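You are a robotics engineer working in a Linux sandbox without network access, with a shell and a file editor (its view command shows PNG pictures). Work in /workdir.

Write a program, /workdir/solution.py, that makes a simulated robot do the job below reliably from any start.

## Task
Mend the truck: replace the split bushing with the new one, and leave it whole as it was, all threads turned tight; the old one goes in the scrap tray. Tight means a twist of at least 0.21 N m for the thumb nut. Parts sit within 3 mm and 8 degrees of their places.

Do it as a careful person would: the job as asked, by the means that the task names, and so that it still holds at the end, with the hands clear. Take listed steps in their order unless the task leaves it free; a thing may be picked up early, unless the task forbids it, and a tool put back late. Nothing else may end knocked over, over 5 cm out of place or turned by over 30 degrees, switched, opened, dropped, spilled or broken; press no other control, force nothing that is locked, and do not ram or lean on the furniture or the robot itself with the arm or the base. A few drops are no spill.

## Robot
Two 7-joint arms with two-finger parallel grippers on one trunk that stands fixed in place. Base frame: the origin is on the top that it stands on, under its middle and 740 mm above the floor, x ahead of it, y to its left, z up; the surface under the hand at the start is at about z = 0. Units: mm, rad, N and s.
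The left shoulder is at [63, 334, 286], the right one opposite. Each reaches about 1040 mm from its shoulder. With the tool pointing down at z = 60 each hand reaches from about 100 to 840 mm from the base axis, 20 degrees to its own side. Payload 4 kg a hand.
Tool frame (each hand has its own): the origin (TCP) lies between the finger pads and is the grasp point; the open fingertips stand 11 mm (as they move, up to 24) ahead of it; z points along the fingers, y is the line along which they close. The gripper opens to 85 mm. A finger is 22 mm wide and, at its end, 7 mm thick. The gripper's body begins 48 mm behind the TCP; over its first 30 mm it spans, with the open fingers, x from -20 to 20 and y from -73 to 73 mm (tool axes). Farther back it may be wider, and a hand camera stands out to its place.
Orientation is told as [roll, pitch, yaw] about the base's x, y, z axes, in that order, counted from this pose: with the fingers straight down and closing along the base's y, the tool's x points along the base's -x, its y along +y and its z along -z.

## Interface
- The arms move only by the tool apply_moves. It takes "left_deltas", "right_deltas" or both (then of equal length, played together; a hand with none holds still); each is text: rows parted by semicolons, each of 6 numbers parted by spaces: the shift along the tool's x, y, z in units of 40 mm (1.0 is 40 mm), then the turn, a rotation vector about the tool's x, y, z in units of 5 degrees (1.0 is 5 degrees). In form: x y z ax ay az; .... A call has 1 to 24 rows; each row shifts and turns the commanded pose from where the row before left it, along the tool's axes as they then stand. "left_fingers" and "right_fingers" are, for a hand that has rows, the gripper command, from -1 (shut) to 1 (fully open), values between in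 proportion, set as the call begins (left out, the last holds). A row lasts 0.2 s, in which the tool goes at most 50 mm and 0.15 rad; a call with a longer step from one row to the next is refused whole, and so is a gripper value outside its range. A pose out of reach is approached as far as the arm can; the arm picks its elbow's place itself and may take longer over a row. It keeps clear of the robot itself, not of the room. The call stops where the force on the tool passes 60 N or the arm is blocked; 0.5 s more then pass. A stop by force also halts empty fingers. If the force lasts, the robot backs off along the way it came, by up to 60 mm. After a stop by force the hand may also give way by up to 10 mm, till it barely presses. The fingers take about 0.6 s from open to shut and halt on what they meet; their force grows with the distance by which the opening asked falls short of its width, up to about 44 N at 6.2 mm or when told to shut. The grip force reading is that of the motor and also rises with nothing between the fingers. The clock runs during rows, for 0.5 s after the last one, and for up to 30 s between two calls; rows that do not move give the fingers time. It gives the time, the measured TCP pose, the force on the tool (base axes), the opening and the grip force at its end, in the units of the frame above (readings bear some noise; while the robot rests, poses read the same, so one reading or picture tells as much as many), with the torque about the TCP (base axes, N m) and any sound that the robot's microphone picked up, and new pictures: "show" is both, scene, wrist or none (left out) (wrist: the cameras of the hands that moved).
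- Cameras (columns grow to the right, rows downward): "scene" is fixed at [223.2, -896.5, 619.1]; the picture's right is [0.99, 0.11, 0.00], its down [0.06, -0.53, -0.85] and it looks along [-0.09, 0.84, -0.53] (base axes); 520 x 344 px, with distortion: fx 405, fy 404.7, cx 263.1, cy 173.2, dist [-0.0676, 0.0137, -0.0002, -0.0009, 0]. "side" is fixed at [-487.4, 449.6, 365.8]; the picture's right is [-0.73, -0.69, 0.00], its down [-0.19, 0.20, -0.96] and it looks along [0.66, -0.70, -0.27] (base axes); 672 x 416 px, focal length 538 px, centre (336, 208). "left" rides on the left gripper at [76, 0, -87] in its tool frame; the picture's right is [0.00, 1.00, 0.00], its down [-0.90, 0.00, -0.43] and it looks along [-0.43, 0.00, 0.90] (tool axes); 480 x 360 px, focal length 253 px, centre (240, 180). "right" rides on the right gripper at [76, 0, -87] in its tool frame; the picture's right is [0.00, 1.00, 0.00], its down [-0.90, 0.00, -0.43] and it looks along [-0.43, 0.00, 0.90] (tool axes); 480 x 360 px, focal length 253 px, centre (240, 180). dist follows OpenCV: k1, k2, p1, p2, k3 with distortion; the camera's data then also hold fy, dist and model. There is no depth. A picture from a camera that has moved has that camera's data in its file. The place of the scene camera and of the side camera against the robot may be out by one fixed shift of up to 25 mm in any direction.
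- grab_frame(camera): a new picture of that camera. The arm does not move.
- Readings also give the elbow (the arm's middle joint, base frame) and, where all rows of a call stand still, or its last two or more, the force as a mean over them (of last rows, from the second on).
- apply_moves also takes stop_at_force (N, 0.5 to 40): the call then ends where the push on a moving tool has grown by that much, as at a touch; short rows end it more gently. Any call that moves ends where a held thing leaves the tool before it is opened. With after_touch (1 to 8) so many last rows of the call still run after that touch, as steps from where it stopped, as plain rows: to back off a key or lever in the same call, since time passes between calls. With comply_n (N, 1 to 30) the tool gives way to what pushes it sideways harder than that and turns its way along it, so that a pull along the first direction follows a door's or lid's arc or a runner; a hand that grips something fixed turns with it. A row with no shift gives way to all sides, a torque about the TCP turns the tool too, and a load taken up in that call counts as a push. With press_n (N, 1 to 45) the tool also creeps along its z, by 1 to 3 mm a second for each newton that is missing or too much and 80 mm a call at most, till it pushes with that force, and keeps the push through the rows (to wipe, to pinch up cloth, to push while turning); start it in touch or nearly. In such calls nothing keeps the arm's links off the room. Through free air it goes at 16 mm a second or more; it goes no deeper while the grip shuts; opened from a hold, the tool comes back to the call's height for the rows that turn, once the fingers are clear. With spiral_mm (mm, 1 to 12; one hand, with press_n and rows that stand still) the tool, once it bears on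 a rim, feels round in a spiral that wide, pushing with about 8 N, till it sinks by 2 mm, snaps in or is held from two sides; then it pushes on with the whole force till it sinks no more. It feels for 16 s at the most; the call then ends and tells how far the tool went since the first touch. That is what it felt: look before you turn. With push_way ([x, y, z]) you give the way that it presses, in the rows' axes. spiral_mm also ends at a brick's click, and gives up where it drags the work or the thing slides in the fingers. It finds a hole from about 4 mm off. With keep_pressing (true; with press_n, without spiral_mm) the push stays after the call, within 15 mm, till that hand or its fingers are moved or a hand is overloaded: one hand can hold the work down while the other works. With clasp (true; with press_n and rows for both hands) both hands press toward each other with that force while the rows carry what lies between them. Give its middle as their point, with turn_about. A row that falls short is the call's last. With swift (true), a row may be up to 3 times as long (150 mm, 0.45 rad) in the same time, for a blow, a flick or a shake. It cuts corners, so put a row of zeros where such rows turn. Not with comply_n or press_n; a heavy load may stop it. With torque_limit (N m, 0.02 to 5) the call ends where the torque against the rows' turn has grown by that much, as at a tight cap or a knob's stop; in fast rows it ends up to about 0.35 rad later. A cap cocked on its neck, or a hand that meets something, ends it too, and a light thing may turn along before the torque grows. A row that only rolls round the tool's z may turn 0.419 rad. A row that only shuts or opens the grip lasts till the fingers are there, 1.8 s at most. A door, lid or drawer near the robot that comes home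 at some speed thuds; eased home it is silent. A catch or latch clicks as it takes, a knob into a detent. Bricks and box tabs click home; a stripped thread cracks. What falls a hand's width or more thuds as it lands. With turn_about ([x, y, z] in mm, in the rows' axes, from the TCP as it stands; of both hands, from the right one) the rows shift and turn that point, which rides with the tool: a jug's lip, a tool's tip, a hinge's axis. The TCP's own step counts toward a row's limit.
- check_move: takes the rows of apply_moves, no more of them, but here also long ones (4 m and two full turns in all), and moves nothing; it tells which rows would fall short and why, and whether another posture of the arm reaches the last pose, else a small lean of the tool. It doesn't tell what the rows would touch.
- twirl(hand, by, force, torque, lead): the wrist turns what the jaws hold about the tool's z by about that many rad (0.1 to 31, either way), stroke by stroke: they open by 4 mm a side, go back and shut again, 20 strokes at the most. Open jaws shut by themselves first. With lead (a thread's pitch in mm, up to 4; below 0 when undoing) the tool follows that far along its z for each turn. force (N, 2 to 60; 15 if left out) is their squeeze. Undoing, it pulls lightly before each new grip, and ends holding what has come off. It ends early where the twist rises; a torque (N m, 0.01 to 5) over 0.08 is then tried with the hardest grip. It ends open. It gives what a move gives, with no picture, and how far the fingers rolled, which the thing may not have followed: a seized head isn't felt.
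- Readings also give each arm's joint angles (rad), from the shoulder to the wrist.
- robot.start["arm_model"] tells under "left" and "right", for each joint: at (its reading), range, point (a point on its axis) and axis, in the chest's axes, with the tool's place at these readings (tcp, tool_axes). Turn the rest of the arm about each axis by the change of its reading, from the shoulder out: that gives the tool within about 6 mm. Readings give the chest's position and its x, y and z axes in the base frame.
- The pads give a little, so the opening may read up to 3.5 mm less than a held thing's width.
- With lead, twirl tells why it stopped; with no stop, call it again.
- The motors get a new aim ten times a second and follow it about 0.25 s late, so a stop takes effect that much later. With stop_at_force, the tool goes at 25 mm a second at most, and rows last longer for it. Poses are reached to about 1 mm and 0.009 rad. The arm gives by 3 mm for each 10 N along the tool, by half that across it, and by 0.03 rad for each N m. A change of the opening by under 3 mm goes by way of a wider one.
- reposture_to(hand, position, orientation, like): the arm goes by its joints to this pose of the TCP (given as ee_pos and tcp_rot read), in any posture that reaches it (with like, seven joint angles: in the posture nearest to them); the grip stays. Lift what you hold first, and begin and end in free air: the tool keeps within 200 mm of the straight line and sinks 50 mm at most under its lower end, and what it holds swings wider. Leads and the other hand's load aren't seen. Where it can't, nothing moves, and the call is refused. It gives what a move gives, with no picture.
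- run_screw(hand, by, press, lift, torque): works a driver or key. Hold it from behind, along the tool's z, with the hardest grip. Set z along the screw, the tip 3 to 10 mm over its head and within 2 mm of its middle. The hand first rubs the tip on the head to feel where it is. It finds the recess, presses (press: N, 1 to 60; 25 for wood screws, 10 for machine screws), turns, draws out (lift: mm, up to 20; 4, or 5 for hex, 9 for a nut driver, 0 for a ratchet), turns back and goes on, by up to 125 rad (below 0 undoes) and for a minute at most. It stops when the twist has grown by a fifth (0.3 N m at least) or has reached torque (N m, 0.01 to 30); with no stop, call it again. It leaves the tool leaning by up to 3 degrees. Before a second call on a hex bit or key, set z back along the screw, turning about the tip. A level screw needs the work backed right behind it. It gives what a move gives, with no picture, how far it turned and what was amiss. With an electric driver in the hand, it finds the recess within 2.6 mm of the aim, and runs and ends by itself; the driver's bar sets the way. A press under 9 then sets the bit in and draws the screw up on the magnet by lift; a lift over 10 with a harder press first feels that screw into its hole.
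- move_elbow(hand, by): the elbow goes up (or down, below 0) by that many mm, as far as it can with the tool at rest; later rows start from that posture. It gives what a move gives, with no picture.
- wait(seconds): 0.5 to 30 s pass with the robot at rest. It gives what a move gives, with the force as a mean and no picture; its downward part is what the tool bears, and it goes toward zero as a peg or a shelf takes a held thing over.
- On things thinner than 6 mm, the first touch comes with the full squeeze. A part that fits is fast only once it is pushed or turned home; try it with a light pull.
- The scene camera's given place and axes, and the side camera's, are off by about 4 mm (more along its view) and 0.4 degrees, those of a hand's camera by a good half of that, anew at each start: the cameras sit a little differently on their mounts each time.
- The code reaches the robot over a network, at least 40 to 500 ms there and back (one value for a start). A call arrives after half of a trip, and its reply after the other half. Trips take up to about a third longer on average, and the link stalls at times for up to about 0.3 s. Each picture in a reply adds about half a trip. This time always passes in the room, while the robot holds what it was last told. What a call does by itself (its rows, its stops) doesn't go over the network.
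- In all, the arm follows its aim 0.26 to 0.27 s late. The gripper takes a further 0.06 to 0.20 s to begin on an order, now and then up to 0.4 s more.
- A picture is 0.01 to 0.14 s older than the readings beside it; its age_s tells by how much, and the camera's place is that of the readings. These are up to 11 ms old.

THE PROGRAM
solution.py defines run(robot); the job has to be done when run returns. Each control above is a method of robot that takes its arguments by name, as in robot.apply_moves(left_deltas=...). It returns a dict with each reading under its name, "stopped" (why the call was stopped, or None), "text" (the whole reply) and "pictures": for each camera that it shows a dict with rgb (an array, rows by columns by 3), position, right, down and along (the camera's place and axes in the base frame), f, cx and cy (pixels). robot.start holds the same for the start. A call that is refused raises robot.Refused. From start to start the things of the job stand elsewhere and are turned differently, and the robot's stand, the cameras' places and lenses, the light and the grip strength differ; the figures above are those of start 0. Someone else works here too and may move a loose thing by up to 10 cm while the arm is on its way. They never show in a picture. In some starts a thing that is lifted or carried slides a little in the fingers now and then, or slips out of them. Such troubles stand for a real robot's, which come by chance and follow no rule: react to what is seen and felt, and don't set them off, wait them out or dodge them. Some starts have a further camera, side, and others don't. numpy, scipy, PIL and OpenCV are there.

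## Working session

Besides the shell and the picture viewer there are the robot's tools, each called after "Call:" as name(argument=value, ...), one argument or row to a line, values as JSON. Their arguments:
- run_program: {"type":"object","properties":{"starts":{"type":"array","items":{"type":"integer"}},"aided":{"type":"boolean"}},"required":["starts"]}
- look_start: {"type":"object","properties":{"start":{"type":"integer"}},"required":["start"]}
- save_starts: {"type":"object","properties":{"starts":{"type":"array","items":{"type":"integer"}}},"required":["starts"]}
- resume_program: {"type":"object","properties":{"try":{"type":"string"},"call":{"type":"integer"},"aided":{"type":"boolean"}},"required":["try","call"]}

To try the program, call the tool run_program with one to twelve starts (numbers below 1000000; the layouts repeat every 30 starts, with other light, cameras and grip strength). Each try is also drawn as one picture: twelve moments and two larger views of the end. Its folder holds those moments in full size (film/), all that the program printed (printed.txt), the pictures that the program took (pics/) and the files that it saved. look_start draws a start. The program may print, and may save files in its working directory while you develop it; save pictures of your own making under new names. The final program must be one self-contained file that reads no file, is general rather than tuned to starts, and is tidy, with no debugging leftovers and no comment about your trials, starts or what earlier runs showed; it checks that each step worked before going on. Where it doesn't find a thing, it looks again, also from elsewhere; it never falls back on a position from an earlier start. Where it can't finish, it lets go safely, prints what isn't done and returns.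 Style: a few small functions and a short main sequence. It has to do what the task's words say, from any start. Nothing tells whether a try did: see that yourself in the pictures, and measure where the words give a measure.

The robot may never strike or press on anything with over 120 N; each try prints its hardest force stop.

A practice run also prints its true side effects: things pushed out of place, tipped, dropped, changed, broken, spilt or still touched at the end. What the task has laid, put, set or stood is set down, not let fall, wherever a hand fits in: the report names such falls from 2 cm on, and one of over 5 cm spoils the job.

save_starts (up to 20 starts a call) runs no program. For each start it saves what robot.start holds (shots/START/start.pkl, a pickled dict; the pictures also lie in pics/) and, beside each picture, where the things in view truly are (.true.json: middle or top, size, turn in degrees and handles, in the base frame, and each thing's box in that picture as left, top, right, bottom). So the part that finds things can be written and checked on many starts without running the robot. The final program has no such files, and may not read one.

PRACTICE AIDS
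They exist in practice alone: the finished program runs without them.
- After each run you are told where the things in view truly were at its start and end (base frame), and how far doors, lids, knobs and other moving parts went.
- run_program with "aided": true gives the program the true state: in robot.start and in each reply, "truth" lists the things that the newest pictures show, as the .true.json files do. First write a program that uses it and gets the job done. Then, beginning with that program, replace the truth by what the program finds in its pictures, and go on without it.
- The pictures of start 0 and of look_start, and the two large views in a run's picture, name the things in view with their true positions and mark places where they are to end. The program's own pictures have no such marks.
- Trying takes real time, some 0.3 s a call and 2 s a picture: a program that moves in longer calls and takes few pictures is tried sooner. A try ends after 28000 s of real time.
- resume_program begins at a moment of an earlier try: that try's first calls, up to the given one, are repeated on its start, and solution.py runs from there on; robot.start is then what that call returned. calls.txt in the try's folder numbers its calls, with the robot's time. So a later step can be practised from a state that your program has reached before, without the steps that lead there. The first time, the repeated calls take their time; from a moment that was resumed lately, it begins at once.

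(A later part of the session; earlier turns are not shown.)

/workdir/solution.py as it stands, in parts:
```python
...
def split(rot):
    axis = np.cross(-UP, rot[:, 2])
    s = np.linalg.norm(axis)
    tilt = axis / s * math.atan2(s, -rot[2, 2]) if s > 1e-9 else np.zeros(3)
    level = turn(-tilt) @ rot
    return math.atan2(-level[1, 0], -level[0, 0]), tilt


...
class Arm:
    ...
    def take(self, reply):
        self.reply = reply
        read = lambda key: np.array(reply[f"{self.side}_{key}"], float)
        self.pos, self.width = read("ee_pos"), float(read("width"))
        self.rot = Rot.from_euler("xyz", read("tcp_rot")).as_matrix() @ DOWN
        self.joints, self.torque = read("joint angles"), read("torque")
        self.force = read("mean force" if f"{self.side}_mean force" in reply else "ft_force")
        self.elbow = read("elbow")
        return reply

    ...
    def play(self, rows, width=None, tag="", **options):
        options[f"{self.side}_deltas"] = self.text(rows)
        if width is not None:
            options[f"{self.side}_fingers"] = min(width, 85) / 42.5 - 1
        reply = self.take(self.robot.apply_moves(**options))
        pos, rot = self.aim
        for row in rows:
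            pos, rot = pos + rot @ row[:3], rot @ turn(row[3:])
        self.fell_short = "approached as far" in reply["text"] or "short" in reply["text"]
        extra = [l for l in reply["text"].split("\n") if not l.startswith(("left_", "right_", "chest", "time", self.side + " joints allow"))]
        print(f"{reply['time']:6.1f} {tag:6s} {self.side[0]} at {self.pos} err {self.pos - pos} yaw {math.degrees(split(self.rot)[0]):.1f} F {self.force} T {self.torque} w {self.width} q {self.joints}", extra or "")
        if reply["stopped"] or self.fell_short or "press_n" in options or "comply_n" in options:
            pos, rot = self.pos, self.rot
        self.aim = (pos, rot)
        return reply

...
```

View /workdir/viz/s.png

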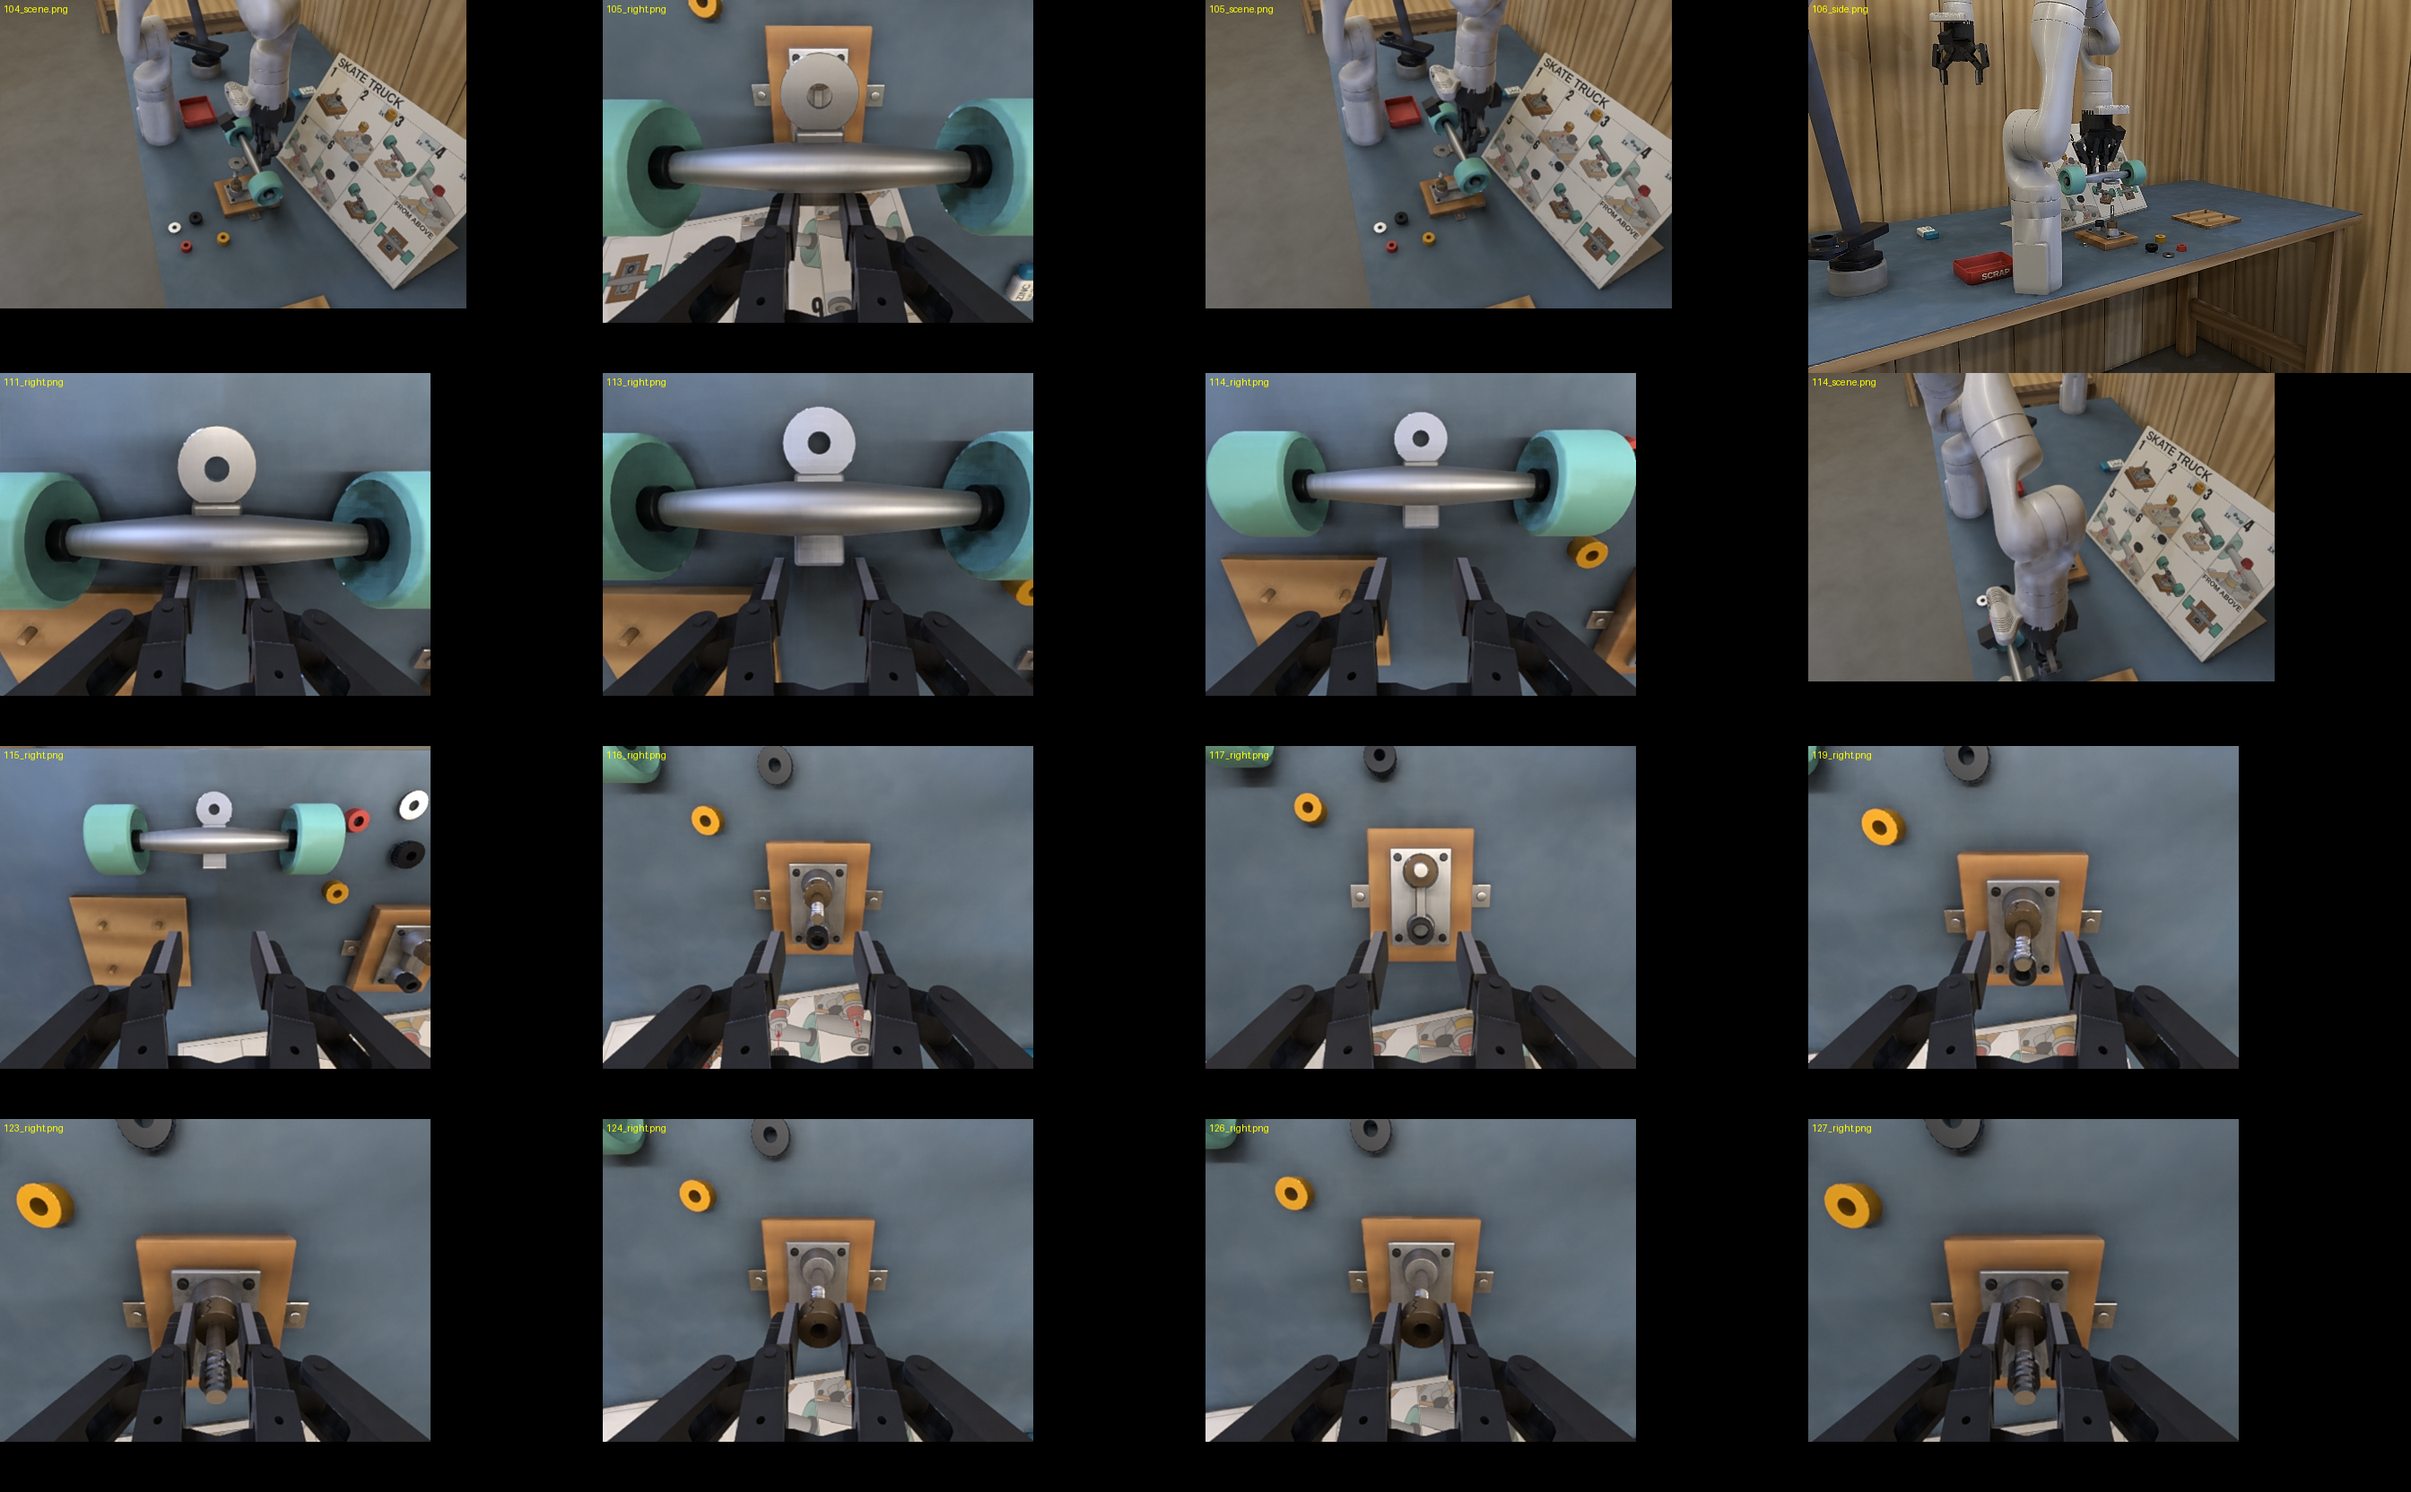

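```bash
mkdir -p /workdir/src && cd /workdir/src && cat > 1_geo.py <<'E'
import math

import cv2
import numpy as np
from scipy import ndimage
from scipy.spatial.transform import Rotation

TAU = 2 * math.pi
DEG = math.pi / 180
X, Y, UP = np.eye(3)
DOWN = np.diag([-1.0, 1.0, -1.0])
STILL = np.zeros(6)
WRIST, UPPER_ARM, FOREARM = 310.0, 421.0, 314.0
TIPS = 23.9


class Trouble(Exception):
    """A step could not be finished."""


def turn(vector):
    return Rotation.from_rotvec(np.array(vector, float)).as_matrix()


def way(angle):
    return np.array([math.cos(angle), math.sin(angle), 0.0])


def frame(position=(0, 0, 0), axes=np.eye(3)):
    pose = np.eye(4)
    pose[:3, :3], pose[:3, 3] = axes, position
    return pose


def shifted(pose, shift):
    return frame(pose[:3, 3] + shift, pose[:3, :3])


def carry(pose, points):
    return np.asarray(points, float) @ pose[:3, :3].T + pose[:3, 3]


def step_of(row):
    return frame(row[:3], turn(row[3:]))


def row_between(start, end):
    step = np.linalg.inv(start) @ end
    return np.r_[step[:3, 3], Rotation.from_matrix(step[:3, :3]).as_rotvec()]


def attitude(yaw, lean=0.0):
    """Tool axes with the fingers down, leaning about their closing line (camera side up)."""
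    return turn(UP * yaw) @ turn(Y * lean) @ DOWN


def yaw_and_tilt(axes):
    hinge = np.cross(-UP, axes[:, 2])
    sine = np.linalg.norm(hinge)
    tilt = hinge / max(sine, 1e-9) * math.atan2(sine, -axes[2, 2])
    level = turn(-tilt) @ axes
    return math.atan2(-level[1, 0], -level[0, 0]), tilt
E
cat > 2_arm.py <<'E'


class Arm:
    """One arm: its readings, the pose that it was last told to take, and its moves."""

    def __init__(self, robot, side):
        self.robot, self.side = robot, side
        self.shoulder = np.array([60.0, 330.0 if side == "left" else -330.0, 286.0])
        self.camera_error = np.zeros(6)
        self.read(robot.start)
        self.aim = self.home = self.pose

    def read(self, reply):
        value = lambda name: np.array(reply[f"{self.side}_{name}"], float)
        self.reply = reply
        self.position, self.width = value("ee_pos"), float(value("width"))
        self.pose = frame(self.position, Rotation.from_euler("xyz", value("tcp_rot")).as_matrix() @ DOWN)
        self.joints, self.torque = value("joint angles"), value("torque")
        self.force = value("mean force" if f"{self.side}_mean force" in reply else "ft_force")

    def polar(self, pose):
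        """Wrist place about the shoulder (radius, bearing, height), the hand's roll and its tilt."""
        wrist = pose[:3, 3] - WRIST * pose[:3, 2] - self.shoulder
        bearing = math.atan2(wrist[1], wrist[0])
        yaw, tilt = yaw_and_tilt(pose[:3, :3])
        return np.r_[math.hypot(*wrist[:2]), bearing, wrist[2], (yaw - bearing) % TAU, tilt]

    def from_polar(self, p):
        axes = turn(p[4:]) @ attitude(p[1] + p[3])
        return frame(self.shoulder + p[0] * way(p[1]) + p[2] * UP + WRIST * axes[:, 2], axes)

    def reaches(self, pose):
        radius, bearing, height, roll = self.polar(pose)[:4]
        span = math.hypot(radius, height)
        if not (258 < span < 715 and radius > 150 and 28 * DEG < roll < 332 * DEG and abs(bearing) < 2.4):
            return False
        pitch = math.atan2(height, radius) - math.acos((FOREARM**2 + span**2 - UPPER_ARM**2) / (2 * FOREARM * span))
        return (math.cos(pitch) * way(bearing) + math.sin(pitch) * UP) @ pose[:3, 2] > math.cos(1.95)

    def path(self, start, end, step=45.0):
        """Poses from start to end, round the shoulder and within the wrist's range."""
        a, b = self.polar(start), self.polar(end)
        if start is self.aim:
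            roll = math.pi + self.joints[6] * (1 if self.side == "right" else -1)
            a[3] += TAU * round((roll - a[3]) / TAU)
        count = max(1, math.ceil(np.linalg.norm(end[:3, 3] - start[:3, 3]) / step))
        while True:
            poses = [self.from_polar(a + (b - a) * i / count) for i in range(count + 1)]
            rows = np.array([row_between(p, q) for p, q in zip(poses, poses[1:])])
            excess = max(np.linalg.norm(rows[:, :3], axis=1).max() / step,
                         np.linalg.norm(rows[:, 3:], axis=1).max() / 0.145)
            if excess < 1.001:
                return poses
            count = math.ceil(count * excess)

    def deltas(self, rows):
        unit = np.repeat([40.0, 5 * DEG], 3)
        return {f"{self.side}_deltas": "; ".join(" ".join(f"{v:.6f}" for v in row / unit) for row in rows)}

    def play(self, rows, width=None, **options):
        """Runs the rows and tells whether they were stopped or fell short."""
        if width is not None:
            options[f"{self.side}_fingers"] = width / 42.5 - 1
        self.read(self.robot.apply_moves(**self.deltas(rows), **options))
        for row in rows:
            self.aim = self.aim @ step_of(row)
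        stopped = bool(self.reply["stopped"]) or "as far as the arm can" in self.reply["text"]
        log_move(self, len(rows))  #DEBUG
        if stopped:
            self.aim = self.pose
        elif np.any(rows) and np.linalg.norm(self.force[:2]) < 2 and -6 < self.force[2] < 2:
            self.aim = self.aim @ step_of(0.35 * row_between(self.aim, self.pose))
        return stopped

    def move(self, target, step=45.0, **options):
        poses = self.path(self.aim, target, step)
        rows = [row_between(p, q) for p, q in zip(poses, poses[1:])]
        return any(self.play(rows[i:i + 24], **options) for i in range(0, len(rows), 24))

    def go(self, target, **options):
        for _ in range(3):
            self.move(target, **options)
            miss = row_between(self.pose, target)
            if np.linalg.norm(miss[:3]) < 3 and np.linalg.norm(miss[3:]) < 2 * DEG:
                return
        raise Trouble(f"the {self.side} arm does not get to {target[:3, 3].round()}")

    def fingers(self, width):
        self.play([STILL], width)
E
cat > 0_debug.py <<'E'
import time as _time
import numpy as np
np.set_printoptions(suppress=True, precision=2, linewidth=250)
def log_move(a, n):
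    r = a.reply
    extra = [l[:150] for l in r["text"].split("\n") if not l.startswith(("left_", "right_", "chest", "time", "left joints allow", "right joints allow", "truth"))]
    yaw, tilt = yaw_and_tilt(a.pose[:3, :3])
    import sys
    f = sys._getframe(2); names = []
    while f and len(names) < 3 and f.f_code.co_name != "run":
        if f.f_code.co_name not in ("<genexpr>", "move", "play"): names.append(f.f_code.co_name)
        f = f.f_back
    print(f"{r['time']:6.1f} {'<'.join(names):24s} {a.side[0]}{n:3d} {a.position} e{a.position - a.aim[:3, 3]} yaw {yaw / DEG:.1f} tilt {np.linalg.norm(tilt) / DEG:.1f} F{a.force} T{a.torque} w {a.width} q{a.joints}", extra or "")
def truths(reply):
    return {t["name"]: t for t in reply.get("truth", [])}
E
cat > ../dev/d1.py <<'E'


def run(robot):
    t0 = _time.time()
    arms = {s: Arm(robot, s) for s in ("left", "right")}
    T = truths(robot.start)
    for side, wrist in (("left", (380, 20, 650)), ("right", (420, -440, 650))):
        a = arms[side]
        a.home = frame(np.r_[a.position[:2], max(a.position[2], 350)], a.pose[:3, :3])
        up = frame(a.home[:3, 3], attitude(0.35 if side == "right" else 0))
        a.move(up)
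        R = attitude(0.35 if side == "right" else 0, 28 * DEG)
        a.go(frame(wrist + WRIST * R[:, 2], R), show="wrist"); T.update(truths(a.reply))
        a.move(up)
    K = np.array(T["thumb nut"]["centre"]); K[2] = 0
    a = arms["left" if K[1] > -200 else "right"]
    b = a.polar(frame(K, DOWN))[1]
    a.go(frame(K + 340 * UP, attitude(b + 45 * DEG)))
    for z, rolls in ((240, (45, 135, 225, 315)), (150, (315, 225, 135, 45))):
        for r in rolls:
            a.go(frame(K + z * UP, attitude(b + r * DEG)), show="wrist"); T.update(truths(a.reply))
    for name, key, h in (("new bushing", "centre", 60), ("truck scrap", "top", 110)):
        if name not in T: continue
        P = np.array(T[name][key], float)
        c = []
        for lean in range(-30, 31, 10):
            for yaw in range(0, 360, 20):
                R = attitude(yaw * DEG, lean * DEG)
                g = frame(P + 3 * UP - TIPS * R[:, 2], R)
                if a.reaches(g) and a.reaches(shifted(g, 150 * UP)):
                    w = g[:3, 3] - WRIST * R[:, 2]
                    other = min(np.linalg.norm(w[:2] - q) for q in ([60, -a.shoulder[1]], [0, 0]))
                    cam = carry(g, [76, 0, -87])
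                    c.append((abs(lean) + 5 * (lean < 0) + max(0, 200 - other) / 3 + np.linalg.norm(cam[:2] - K[:2] + 200 * way(0 if a.side == "left" else 0.785)[:2]) / 30, lean, yaw, g))
        c.sort(key=lambda x: x[0])
        for _, lean, yaw, g in c[:4]:
            poses = a.path(a.aim, shifted(g, 280 * UP), 45)
            poses = poses[::max(1, len(poses) // 12)] + [poses[-1], shifted(g, 150 * UP), shifted(g, 60 * UP), g]
            r = robot.check_move(**a.deltas([row_between(p, q) for p, q in zip(poses, poses[1:])]))
            print(name, P, lean, yaw, {k: v for k, v in r.items() if k != "pictures"})
        _, lean, yaw, g = c[0]
        try:
            a.go(frame(np.r_[a.position[:2], 310], a.aim[:3, :3]))
            a.go(shifted(g, 280 * UP)); a.go(shifted(g, 150 * UP), show="wrist")
            a.move(shifted(g, (110 if name != "new bushing" else 105) * UP), show="both")
        except Trouble as e:
            print(e)
    print("real", t0 % 10000, _time.time() % 10000)
E
cd .. && cat src/0_debug.py src/1_geo.py src/2_arm.py dev/d1.py > solution.py && python3 -c "import solution"
```

```text
(no output)
```

Call:
run_program(
  starts=[30,35,51,52],
  aided=true,
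)

```text
start 30: the program ran to its end; ended at 50 s after 34 calls; force stops 0; side effects: none; picture: runs/012_start30/film.png
truly, at the start (base frame, mm): new bushing middle [31.0, -220.0, 8.0], turned 78.0 degrees; wheel hanger middle [164.0, -150.0, 67.0], turned -90.0 degrees; cone bushing middle [140.0, -150.0, 67.0], turned -90.0 degrees; thick washer middle [140.0, -150.0, 76.0], turned -90.0 degrees; thumb nut middle [140.0, -150.0, 87.0], turned -90.0 degrees; truck scrap top [120.0, 180.0, 4.0], turned -90.0 degrees; leaflet middle [478.0, -199.0, 133.0], turned -73.0 degrees; peg board middle [160.0, -500.0, 11.0], turned -90.0 degrees; sun stick middle [460.0, 190.0, 9.0], turned -179.0 degrees
truly, at the end (base frame, mm): new bushing middle [31.0, -220.0, 8.0], turned 78.0 degrees; wheel hanger middle [164.0, -150.0, 67.0], turned -90.0 degrees; cone bushing middle [140.0, -150.0, 67.0], turned -90.0 degrees; thick washer middle [140.0, -150.0, 76.0], turned -90.0 degrees; thumb nut middle [140.0, -150.0, 87.0], turned -90.0 degrees; truck scrap top [120.0, 180.0, 4.0], turned -90.0 degrees; scrap tray middle [120.0, 180.0, 14.0], turned -90.0 degrees; sun stick middle [460.0, 190.0, 9.0], turned -179.0 degrees; peg board middle [160.0, -500.0, 11.0], turned -90.0 degrees; leaflet middle [478.0, -199.0, 133.0], turned -73.0 degrees
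: -90.0, 'tilt': 0, 'foot_top_z': [0.0, 21.0]}, {'name': 'leaflet', 'centre': [478.0, -199.0, 133.0], 'size': [420.0, 193.0, 265.0], 'yaw': -73.0, 'tilt': 0, 'foot_top_z': [0.0, 265.0]}]}
truck scrap [120. 180.   4.] -30 120 {'stopped': None, 'text': 'every row is in reach', 'every row is in reach': '', 'truth': [{'name': 'new bushing', 'centre': [31.0, -220.0, 8.0], 'size': [25.0, 24.0, 15.0], 'yaw': 78.0, 'tilt': 0, 'foot_top_z': [0.0, 15.0]}, {'name': 'wheel hanger', 'centre': [164.0, -150.0, 67.0], 'size': [222.0, 83.0, 66.0], 'yaw': -90.0, 'tilt': 0, 'foot_top_z': [34.0, 99.0]}, {'name': 'cone bushing', 'centre': [140.0, -150.0, 67.0], 'size': [25.0, 24.0, 12.0], 'yaw': -90.0, 'tilt': 0, 'foot_top_z': [61.0, 73.0]}, {'name': 'thick washer', 'centre': [140.0, -150.0, 76.0], 'size': [27.0, 26.0, 6.0], 'yaw': -90.0, 'tilt': 0, 'foot_top_z': [73.0, 79.0]}, {'name': 'thumb nut', 'centre': [140.0, -150.0, 87.0], 'size': [30.0, 29.0, 16.0], 'yaw': -90.0, 'tilt': 0, 'foot_top_z': [79.0, 95.0]}, {'name': 'split bushing', 'centre': [140.0, -150.0, 48.0], 'size': [25.0, 24.0, 15.0], 'yaw': -90.0, 'tilt': 0, 'foot_top_z': [40.0, 55.0]}, {'name': 'truck scrap', 'top': [120.0, 180.0, 4.0], 'size': [104.0, 84.0], 'yaw': -90.0}, {'name': 'peg board', 'centre': [160.0, -500.0, 11.0], 'size': [140.0, 140.0, 21.0], 'yaw': -90.0, 'tilt': 0, 'foot_top_z': [0.0, 21.0]}, {'name': 'leaflet', 'centre': [478.0, -199.0, 133.0], 'size': [420.0, 193.0, 265.0], 'yaw': -73.0, 'tilt': 0, 'foot_top_z': [0.0, 265.0]}]}
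  43.8 go                       l  2 [  32.5 -217.9  310.3] e[ 0.3 -1.2  0.3] yaw 80.0 tilt 10.2 F[ 0.4 -0.2 -0.4] T[ 0.   -0.04 -0.01] w 85.2 q[ 1.46  0.47 -0.25  1.27  0.1   1.24  0.05] 
  46.7 go                       l 10 [125.6 178.5 311.8] e[-0.66  3.75  2.34] yaw 140.2 tilt 19.9 F[-0.4  0.4 -0.7] T[ 0.   -0.02  0.01] w 85.2 q[ 0.95 -0.08 -0.02  1.98 -0.1   1.57 -0.26] 
  47.5 go                       l  1 [125.7 176.2 310.5] e[-0.56  1.45  1.04] yaw 140.1 tilt 20.0 F[0.3 0.3 0.2] T[ 0.01 -0.04  0.01] w 85.2 q[ 0.95 -0.07 -0.03  1.98 -0.1   1.57 -0.27] 
  49.0 go                       l  3 [125.4 175.2 179.9] e[-0.86  0.45  0.44] yaw 140.1 tilt 20.3 F[-1.  -0.3  0.5] T[-0.01 -0.02  0.01] w 85.2 q[ 1.01  0.14  0.03  2.27 -0.11  1.08 -0.21] 
  50.0                          l  1 [123.9 174.4 140.3] e[-2.36 -0.35  0.84] yaw 140.1 tilt 20.2 F[0.6 0.6 0.1] T[-0.02 -0.01  0.01] w 85.2 q[ 1.    0.23  0.01  2.34 -0.13  0.91 -0.2 ] 
real 4011.796485900879 4101.968878746033

start 35: the program ran to its end; ended at 61 s after 37 calls; force stops 0; side effects: none; picture: runs/012_start35/film.png
truly, at the start (base frame, mm): new bushing middle [398.0, -257.0, 8.0], turned 34.0 degrees; wheel hanger middle [293.0, -344.0, 67.0], turned -45.0 degrees; cone bushing middle [276.0, -361.0, 67.0], turned -45.0 degrees; thick washer middle [276.0, -361.0, 76.0], turned -45.0 degrees; thumb nut middle [276.0, -361.0, 87.0], turned -45.0 degrees; split bushing middle [276.0, -361.0, 48.0], turned -45.0 degrees; truck scrap top [28.0, -141.0, 4.0], turned -45.0 degrees; leaflet middle [523.0, -157.0, 133.0], turned -39.0 degrees; peg board middle [537.0, -594.0, 11.0], turned -45.0 degrees; sun stick middle [262.0, 106.0, 9.0], turned -134.0 degrees
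truly, at the end (base frame, mm): new bushing middle [398.0, -257.0, 8.0], turned 34.0 degrees; wheel hanger middle [293.0, -344.0, 67.0], turned -45.0 degrees; cone bushing middle [276.0, -361.0, 67.0], turned -45.0 degrees; thick washer middle [276.0, -361.0, 76.0], turned -45.0 degrees; thumb nut middle [276.0, -361.0, 87.0], turned -45.0 degrees; split bushing middle [276.0, -361.0, 48.0], turned -45.0 degrees; truck scrap top [28.0, -141.0, 4.0], turned -45.0 degrees; scrap tray middle [28.0, -141.0, 14.0], turned -45.0 degrees; leaflet middle [523.0, -157.0, 133.0], turned -39.0 degrees; sun stick middle [262.0, 106.0, 9.0], turned -134.0 degrees
l hanger', 'centre': [293.0, -344.0, 67.0], 'size': [222.0, 83.0, 66.0], 'yaw': -45.0, 'tilt': 0, 'foot_top_z': [34.0, 99.0]}, {'name': 'cone bushing', 'centre': [276.0, -361.0, 67.0], 'size': [25.0, 24.0, 12.0], 'yaw': -45.0, 'tilt': 0, 'foot_top_z': [61.0, 73.0]}, {'name': 'thick washer', 'centre': [276.0, -361.0, 76.0], 'size': [27.0, 26.0, 6.0], 'yaw': -45.0, 'tilt': 0, 'foot_top_z': [73.0, 79.0]}, {'name': 'thumb nut', 'centre': [276.0, -361.0, 87.0], 'size': [30.0, 29.0, 16.0], 'yaw': -45.0, 'tilt': 0, 'foot_top_z': [79.0, 95.0]}, {'name': 'split bushing', 'centre': [276.0, -361.0, 48.0], 'size': [25.0, 24.0, 15.0], 'yaw': -45.0, 'tilt': 0, 'foot_top_z': [40.0, 55.0]}, {'name': 'truck scrap', 'top': [28.0, -141.0, 4.0], 'size': [104.0, 84.0], 'yaw': -45.0}, {'name': 'leaflet', 'centre': [523.0, -157.0, 133.0], 'size': [420.0, 193.0, 265.0], 'yaw': -39.0, 'tilt': 0, 'foot_top_z': [0.0, 265.0]}, {'name': 'peg board', 'centre': [537.0, -594.0, 11.0], 'size': [140.0, 140.0, 21.0], 'yaw': -45.0, 'tilt': 0, 'foot_top_z': [0.0, 21.0]}, {'name': 'scrap tray', 'centre': [28.0, -141.0, 14.0], 'size': [110.0, 90.0, 28.0], 'yaw':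 -45.0, 'tilt': 0, 'foot_top_z': [0.0, 28.0]}, {'name': 'sun stick', 'centre': [262.0, 106.0, 9.0], 'size': [74.0, 34.0, 18.0], 'yaw': -134.0, 'tilt': 0, 'foot_top_z': [0.0, 18.0]}]}
  46.9 go                       r  4 [ 394.7 -258.   310.4] e[-0.8 -0.2  0.4] yaw 60.3 tilt 0.3 F[ 0.5 -0.1  0.3] T[0.06 0.   0.01] w 85.2 q[ 1.26  0.8   2.01  1.78 -0.72  1.72 -1.32] 
  52.4 go                       r 24 [ 187.4 -156.   297.5] e[ 0.86 -0.05 -1.54] yaw -103.0 tilt 18.2 F[ 0.6 -0.8 -0.4] T[ 0.03  0.01 -0.01] w 85.2 q[ 2.43  0.06  1.78  1.95 -0.15  1.51  0.73] 
  56.1 go                       r 15 [  38.9 -135.7  307.3] e[-0.61  1.22  0.44] yaw 20.2 tilt 29.7 F[ 0.4  0.7 -0.2] T[0.02 0.01 0.02] w 85.2 q[ 2.88  0.18  2.01  2.05 -0.4   1.65  2.74] 
  58.3 go                       r  3 [  38.  -133.8  177.5] e[-1.23  3.11 -0.2 ] yaw 19.7 tilt 30.4 F[ 0.3 -0.3  0.2] T[ 0.01 -0.02 -0.03] w 85.2 q[ 2.05  0.39  1.22  2.31 -0.59  1.29  3.06] 
  59.4 go                       r  1 [  39.  -134.4  177.9] e[-0.23  2.51  0.2 ] yaw 19.6 tilt 30.1 F[-0.6  0.4  0.3] T[-0.01  0.01 -0.02] w 85.2 q[ 2.04  0.37  1.2   2.31 -0.58  1.28  3.05] 
  60.6                          r  1 [  39.9 -135.6  139.7] e[0.67 1.31 2.  ] yaw 20.2 tilt 30.1 F[0.3 0.5 0.3] T[0.05 0.02 0.01] w 85.2 q[ 1.74  0.39  0.83  2.36 -0.62  1.1   3.06] 
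real 4013.8990070819855 4109.86891579628

start 51: the program ran to its end; ended at 44 s after 33 calls; force stops 0; side effects: none; picture: runs/012_start51/film.png
truly, at the start (base frame, mm): new bushing middle [190.0, -355.0, 8.0], turned 15.0 degrees; wheel hanger middle [164.0, -150.0, 67.0], turned -90.0 degrees; cone bushing middle [140.0, -150.0, 67.0], turned -90.0 degrees; thick washer middle [140.0, -150.0, 76.0], turned -90.0 degrees; thumb nut middle [140.0, -150.0, 87.0], turned -90.0 degrees; truck scrap top [120.0, 180.0, 4.0], turned -90.0 degrees; leaflet middle [466.0, -223.0, 133.0], turned -78.0 degrees; sun stick middle [460.0, 190.0, 9.0], turned -179.0 degrees; peg board middle [160.0, -500.0, 11.0], turned -90.0 degrees
truly, at the end (base frame, mm): new bushing middle [190.0, -355.0, 8.0], turned 15.0 degrees; wheel hanger middle [164.0, -150.0, 67.0], turned -90.0 degrees; cone bushing middle [140.0, -150.0, 67.0], turned -90.0 degrees; thick washer middle [140.0, -150.0, 76.0], turned -90.0 degrees; thumb nut middle [140.0, -150.0, 87.0], turned -90.0 degrees; truck scrap top [120.0, 180.0, 4.0], turned -90.0 degrees; scrap tray middle [120.0, 180.0, 14.0], turned -90.0 degrees; sun stick middle [460.0, 190.0, 9.0], turned -179.0 degrees; leaflet middle [466.0, -223.0, 133.0], turned -78.0 degrees
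78.0, 'tilt': 0, 'foot_top_z': [0.0, 265.0]}, {'name': 'peg board', 'centre': [160.0, -500.0, 11.0], 'size': [140.0, 140.0, 21.0], 'yaw': -90.0, 'tilt': 0, 'foot_top_z': [0.0, 21.0]}]}
truck scrap [120. 180.   4.] -30 120 {'stopped': None, 'text': 'every row is in reach', 'every row is in reach': '', 'truth': [{'name': 'new bushing', 'centre': [190.0, -355.0, 8.0], 'size': [25.0, 24.0, 15.0], 'yaw': 15.0, 'tilt': 0, 'foot_top_z': [0.0, 15.0]}, {'name': 'wheel hanger', 'centre': [164.0, -150.0, 67.0], 'size': [222.0, 83.0, 66.0], 'yaw': -90.0, 'tilt': 0, 'foot_top_z': [34.0, 99.0]}, {'name': 'cone bushing', 'centre': [140.0, -150.0, 67.0], 'size': [25.0, 24.0, 12.0], 'yaw': -90.0, 'tilt': 0, 'foot_top_z': [61.0, 73.0]}, {'name': 'thick washer', 'centre': [140.0, -150.0, 76.0], 'size': [27.0, 26.0, 6.0], 'yaw': -90.0, 'tilt': 0, 'foot_top_z': [73.0, 79.0]}, {'name': 'thumb nut', 'centre': [140.0, -150.0, 87.0], 'size': [30.0, 29.0, 16.0], 'yaw': -90.0, 'tilt': 0, 'foot_top_z': [79.0, 95.0]}, {'name': 'split bushing', 'centre': [140.0, -150.0, 48.0], 'size': [25.0, 24.0, 15.0], 'yaw': -90.0, 'tilt': 0, 'foot_top_z': [40.0, 55.0]}, {'name': 'truck scrap', 'top': [120.0, 180.0, 4.0], 'size': [104.0, 84.0], 'yaw': -90.0}, {'name': 'leaflet', 'centre': [466.0, -223.0, 133.0], 'size': [420.0, 193.0, 265.0], 'yaw': -78.0, 'tilt': 0, 'foot_top_z': [0.0, 265.0]}, {'name': 'peg board', 'centre': [160.0, -500.0, 11.0], 'size': [140.0, 140.0, 21.0], 'yaw': -90.0, 'tilt': 0, 'foot_top_z': [0.0, 21.0]}]}
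  37.5 go                       l  1 [ 166.  -262.5  309.8] e[ 0.2 -0.  -0.2] yaw 5.4 tilt 5.5 F[ 0.2 -0.5 -0.3] T[-0.01 -0.01  0.01] w 85.5 q[ 1.14  0.77 -0.56  0.8   0.3   1.59  1.5 ] 
  41.5 go                       l 17 [126.1 176.9 310.8] e[-0.16  2.15  1.34] yaw 140.3 tilt 19.6 F[ 0.3 -0.5  0.2] T[0.03 0.02 0.01] w 85.5 q[ 0.74 -0.07 -0.22  1.98 -0.1   1.57 -0.24] 
  42.7 go                       l  3 [124.2 171.7 178.4] e[-2.06 -3.05 -1.06] yaw 140.0 tilt 20.0 F[ 0.3 -0.6  1. ] T[-0.03 -0.05  0.01] w 85.5 q[ 0.76  0.15 -0.26  2.26 -0.08  1.07 -0.28] 
  43.5 go                       l  1 [124.6 173.4 178.7] e[-1.66 -1.35 -0.76] yaw 140.0 tilt 19.7 F[-0.7 -0.4 -1.2] T[-0.02 -0.03  0.04] w 85.5 q[ 0.76  0.14 -0.26  2.27 -0.08  1.06 -0.27] 
  44.3                          l  1 [123.6 174.8 139.2] e[-2.66  0.05 -0.26] yaw 140.1 tilt 20.3 F[ 0.4 -0.7 -0.1] T[-0.02  0.01  0.01] w 85.5 q[ 0.83  0.25 -0.2   2.33 -0.08  0.9  -0.27] 
real 4011.944994211197 4090.2740721702576

start 52: the program ran to its end; ended at 61 s after 31 calls; force stops 0; side effects: none; picture: runs/012_start52/film.png
truly, at the start (base frame, mm): new bushing middle [211.0, -436.0, 18.0], turned 8.0 degrees; wheel hanger middle [164.0, -150.0, 67.0], turned -90.0 degrees; cone bushing middle [140.0, -150.0, 67.0], turned -90.0 degrees; thick washer middle [140.0, -150.0, 76.0], turned -90.0 degrees; thumb nut middle [140.0, -150.0, 87.0], turned -90.0 degrees; split bushing middle [140.0, -150.0, 48.0], turned -90.0 degrees; truck scrap top [120.0, 180.0, 4.0], turned -90.0 degrees; leaflet middle [489.0, -159.0, 133.0], turned -93.0 degrees; sun stick middle [460.0, 190.0, 9.0], turned -179.0 degrees; peg board middle [196.0, -502.0, 11.0], turned -99.0 degrees
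truly, at the end (base frame, mm): new bushing middle [211.0, -436.0, 18.0], turned 8.0 degrees; wheel hanger middle [164.0, -150.0, 67.0], turned -90.0 degrees; cone bushing middle [140.0, -150.0, 67.0], turned -90.0 degrees; thick washer middle [140.0, -150.0, 76.0], turned -90.0 degrees; thumb nut middle [140.0, -150.0, 87.0], turned -90.0 degrees; split bushing middle [140.0, -150.0, 48.0], turned -90.0 degrees; truck scrap top [120.0, 180.0, 4.0], turned -90.0 degrees; scrap tray middle [120.0, 180.0, 14.0], turned -90.0 degrees; sun stick middle [460.0, 190.0, 9.0], turned -179.0 degrees; peg board middle [196.0, -502.0, 11.0], turned -99.0 degrees
55.0]}, {'name': 'truck scrap', 'top': [120.0, 180.0, 4.0], 'size': [104.0, 84.0], 'yaw': -90.0}, {'name': 'peg board', 'centre': [196.0, -502.0, 11.0], 'size': [140.0, 140.0, 21.0], 'yaw': -99.0, 'tilt': 0, 'foot_top_z': [0.0, 21.0]}, {'name': 'leaflet', 'centre': [489.0, -159.0, 133.0], 'size': [420.0, 193.0, 265.0], 'yaw': -93.0, 'tilt': 0, 'foot_top_z': [0.0, 265.0]}]}
truck scrap [120. 180.   4.] -30 120 {'stopped': None, 'text': 'every row is in reach', 'every row is in reach': '', 'truth': [{'name': 'new bushing', 'centre': [211.0, -436.0, 18.0], 'size': [25.0, 24.0, 15.0], 'yaw': 8.0, 'tilt': 0, 'foot_top_z': [10.0, 25.0]}, {'name': 'wheel hanger', 'centre': [164.0, -150.0, 67.0], 'size': [222.0, 83.0, 66.0], 'yaw': -90.0, 'tilt': 0, 'foot_top_z': [34.0, 99.0]}, {'name': 'cone bushing', 'centre': [140.0, -150.0, 67.0], 'size': [25.0, 24.0, 12.0], 'yaw': -90.0, 'tilt': 0, 'foot_top_z': [61.0, 73.0]}, {'name': 'thick washer', 'centre': [140.0, -150.0, 76.0], 'size': [27.0, 26.0, 6.0], 'yaw': -90.0, 'tilt': 0, 'foot_top_z': [73.0, 79.0]}, {'name': 'thumb nut', 'centre': [140.0, -150.0, 87.0], 'size': [30.0, 29.0, 16.0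], 'yaw': -90.0, 'tilt': 0, 'foot_top_z': [79.0, 95.0]}, {'name': 'split bushing', 'centre': [140.0, -150.0, 48.0], 'size': [25.0, 24.0, 15.0], 'yaw': -90.0, 'tilt': 0, 'foot_top_z': [40.0, 55.0]}, {'name': 'truck scrap', 'top': [120.0, 180.0, 4.0], 'size': [104.0, 84.0], 'yaw': -90.0}, {'name': 'peg board', 'centre': [196.0, -502.0, 11.0], 'size': [140.0, 140.0, 21.0], 'yaw': -99.0, 'tilt': 0, 'foot_top_z': [0.0, 21.0]}, {'name': 'leaflet', 'centre': [489.0, -159.0, 133.0], 'size': [420.0, 193.0, 265.0], 'yaw': -93.0, 'tilt': 0, 'foot_top_z': [0.0, 265.0]}]}
  53.0 go                       l  1 [ 167. -292.  310.] e[-0.4  0.1 -0. ] yaw 11.2 tilt 14.6 F[ 0.  -0.1 -0.4] T[-0.01  0.02  0.  ] w 85.4 q[ 1.09  0.72 -0.53  0.92  0.2   1.37  1.45] 
  57.5 go                       l 17 [126.7 174.6 310.5] e[ 0.44 -0.15  1.04] yaw 140.3 tilt 20.0 F[-1.   0.4  0.1] T[-0.02 -0.07  0.  ] w 85.4 q[ 0.78 -0.07 -0.18  1.97 -0.1   1.57 -0.25] 
  59.1 go                       l  3 [126.3 174.8 178.7] e[ 0.04  0.05 -0.76] yaw 140.0 tilt 20.5 F[ 0.4  0.5 -0.3] T[-0.03 -0.02 -0.01] w 85.4 q[ 0.79  0.15 -0.21  2.26 -0.09  1.07 -0.25] 
  60.5                          l  1 [125.  173.6 139.2] e[-1.26 -1.15 -0.26] yaw 140.0 tilt 20.3 F[ 0.5  0.  -1.2] T[-0.04  0.02  0.  ] w 85.4 q[ 0.85  0.25 -0.17  2.33 -0.08  0.91 -0.27] 
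real 4013.44086766243 4119.6003074646
```

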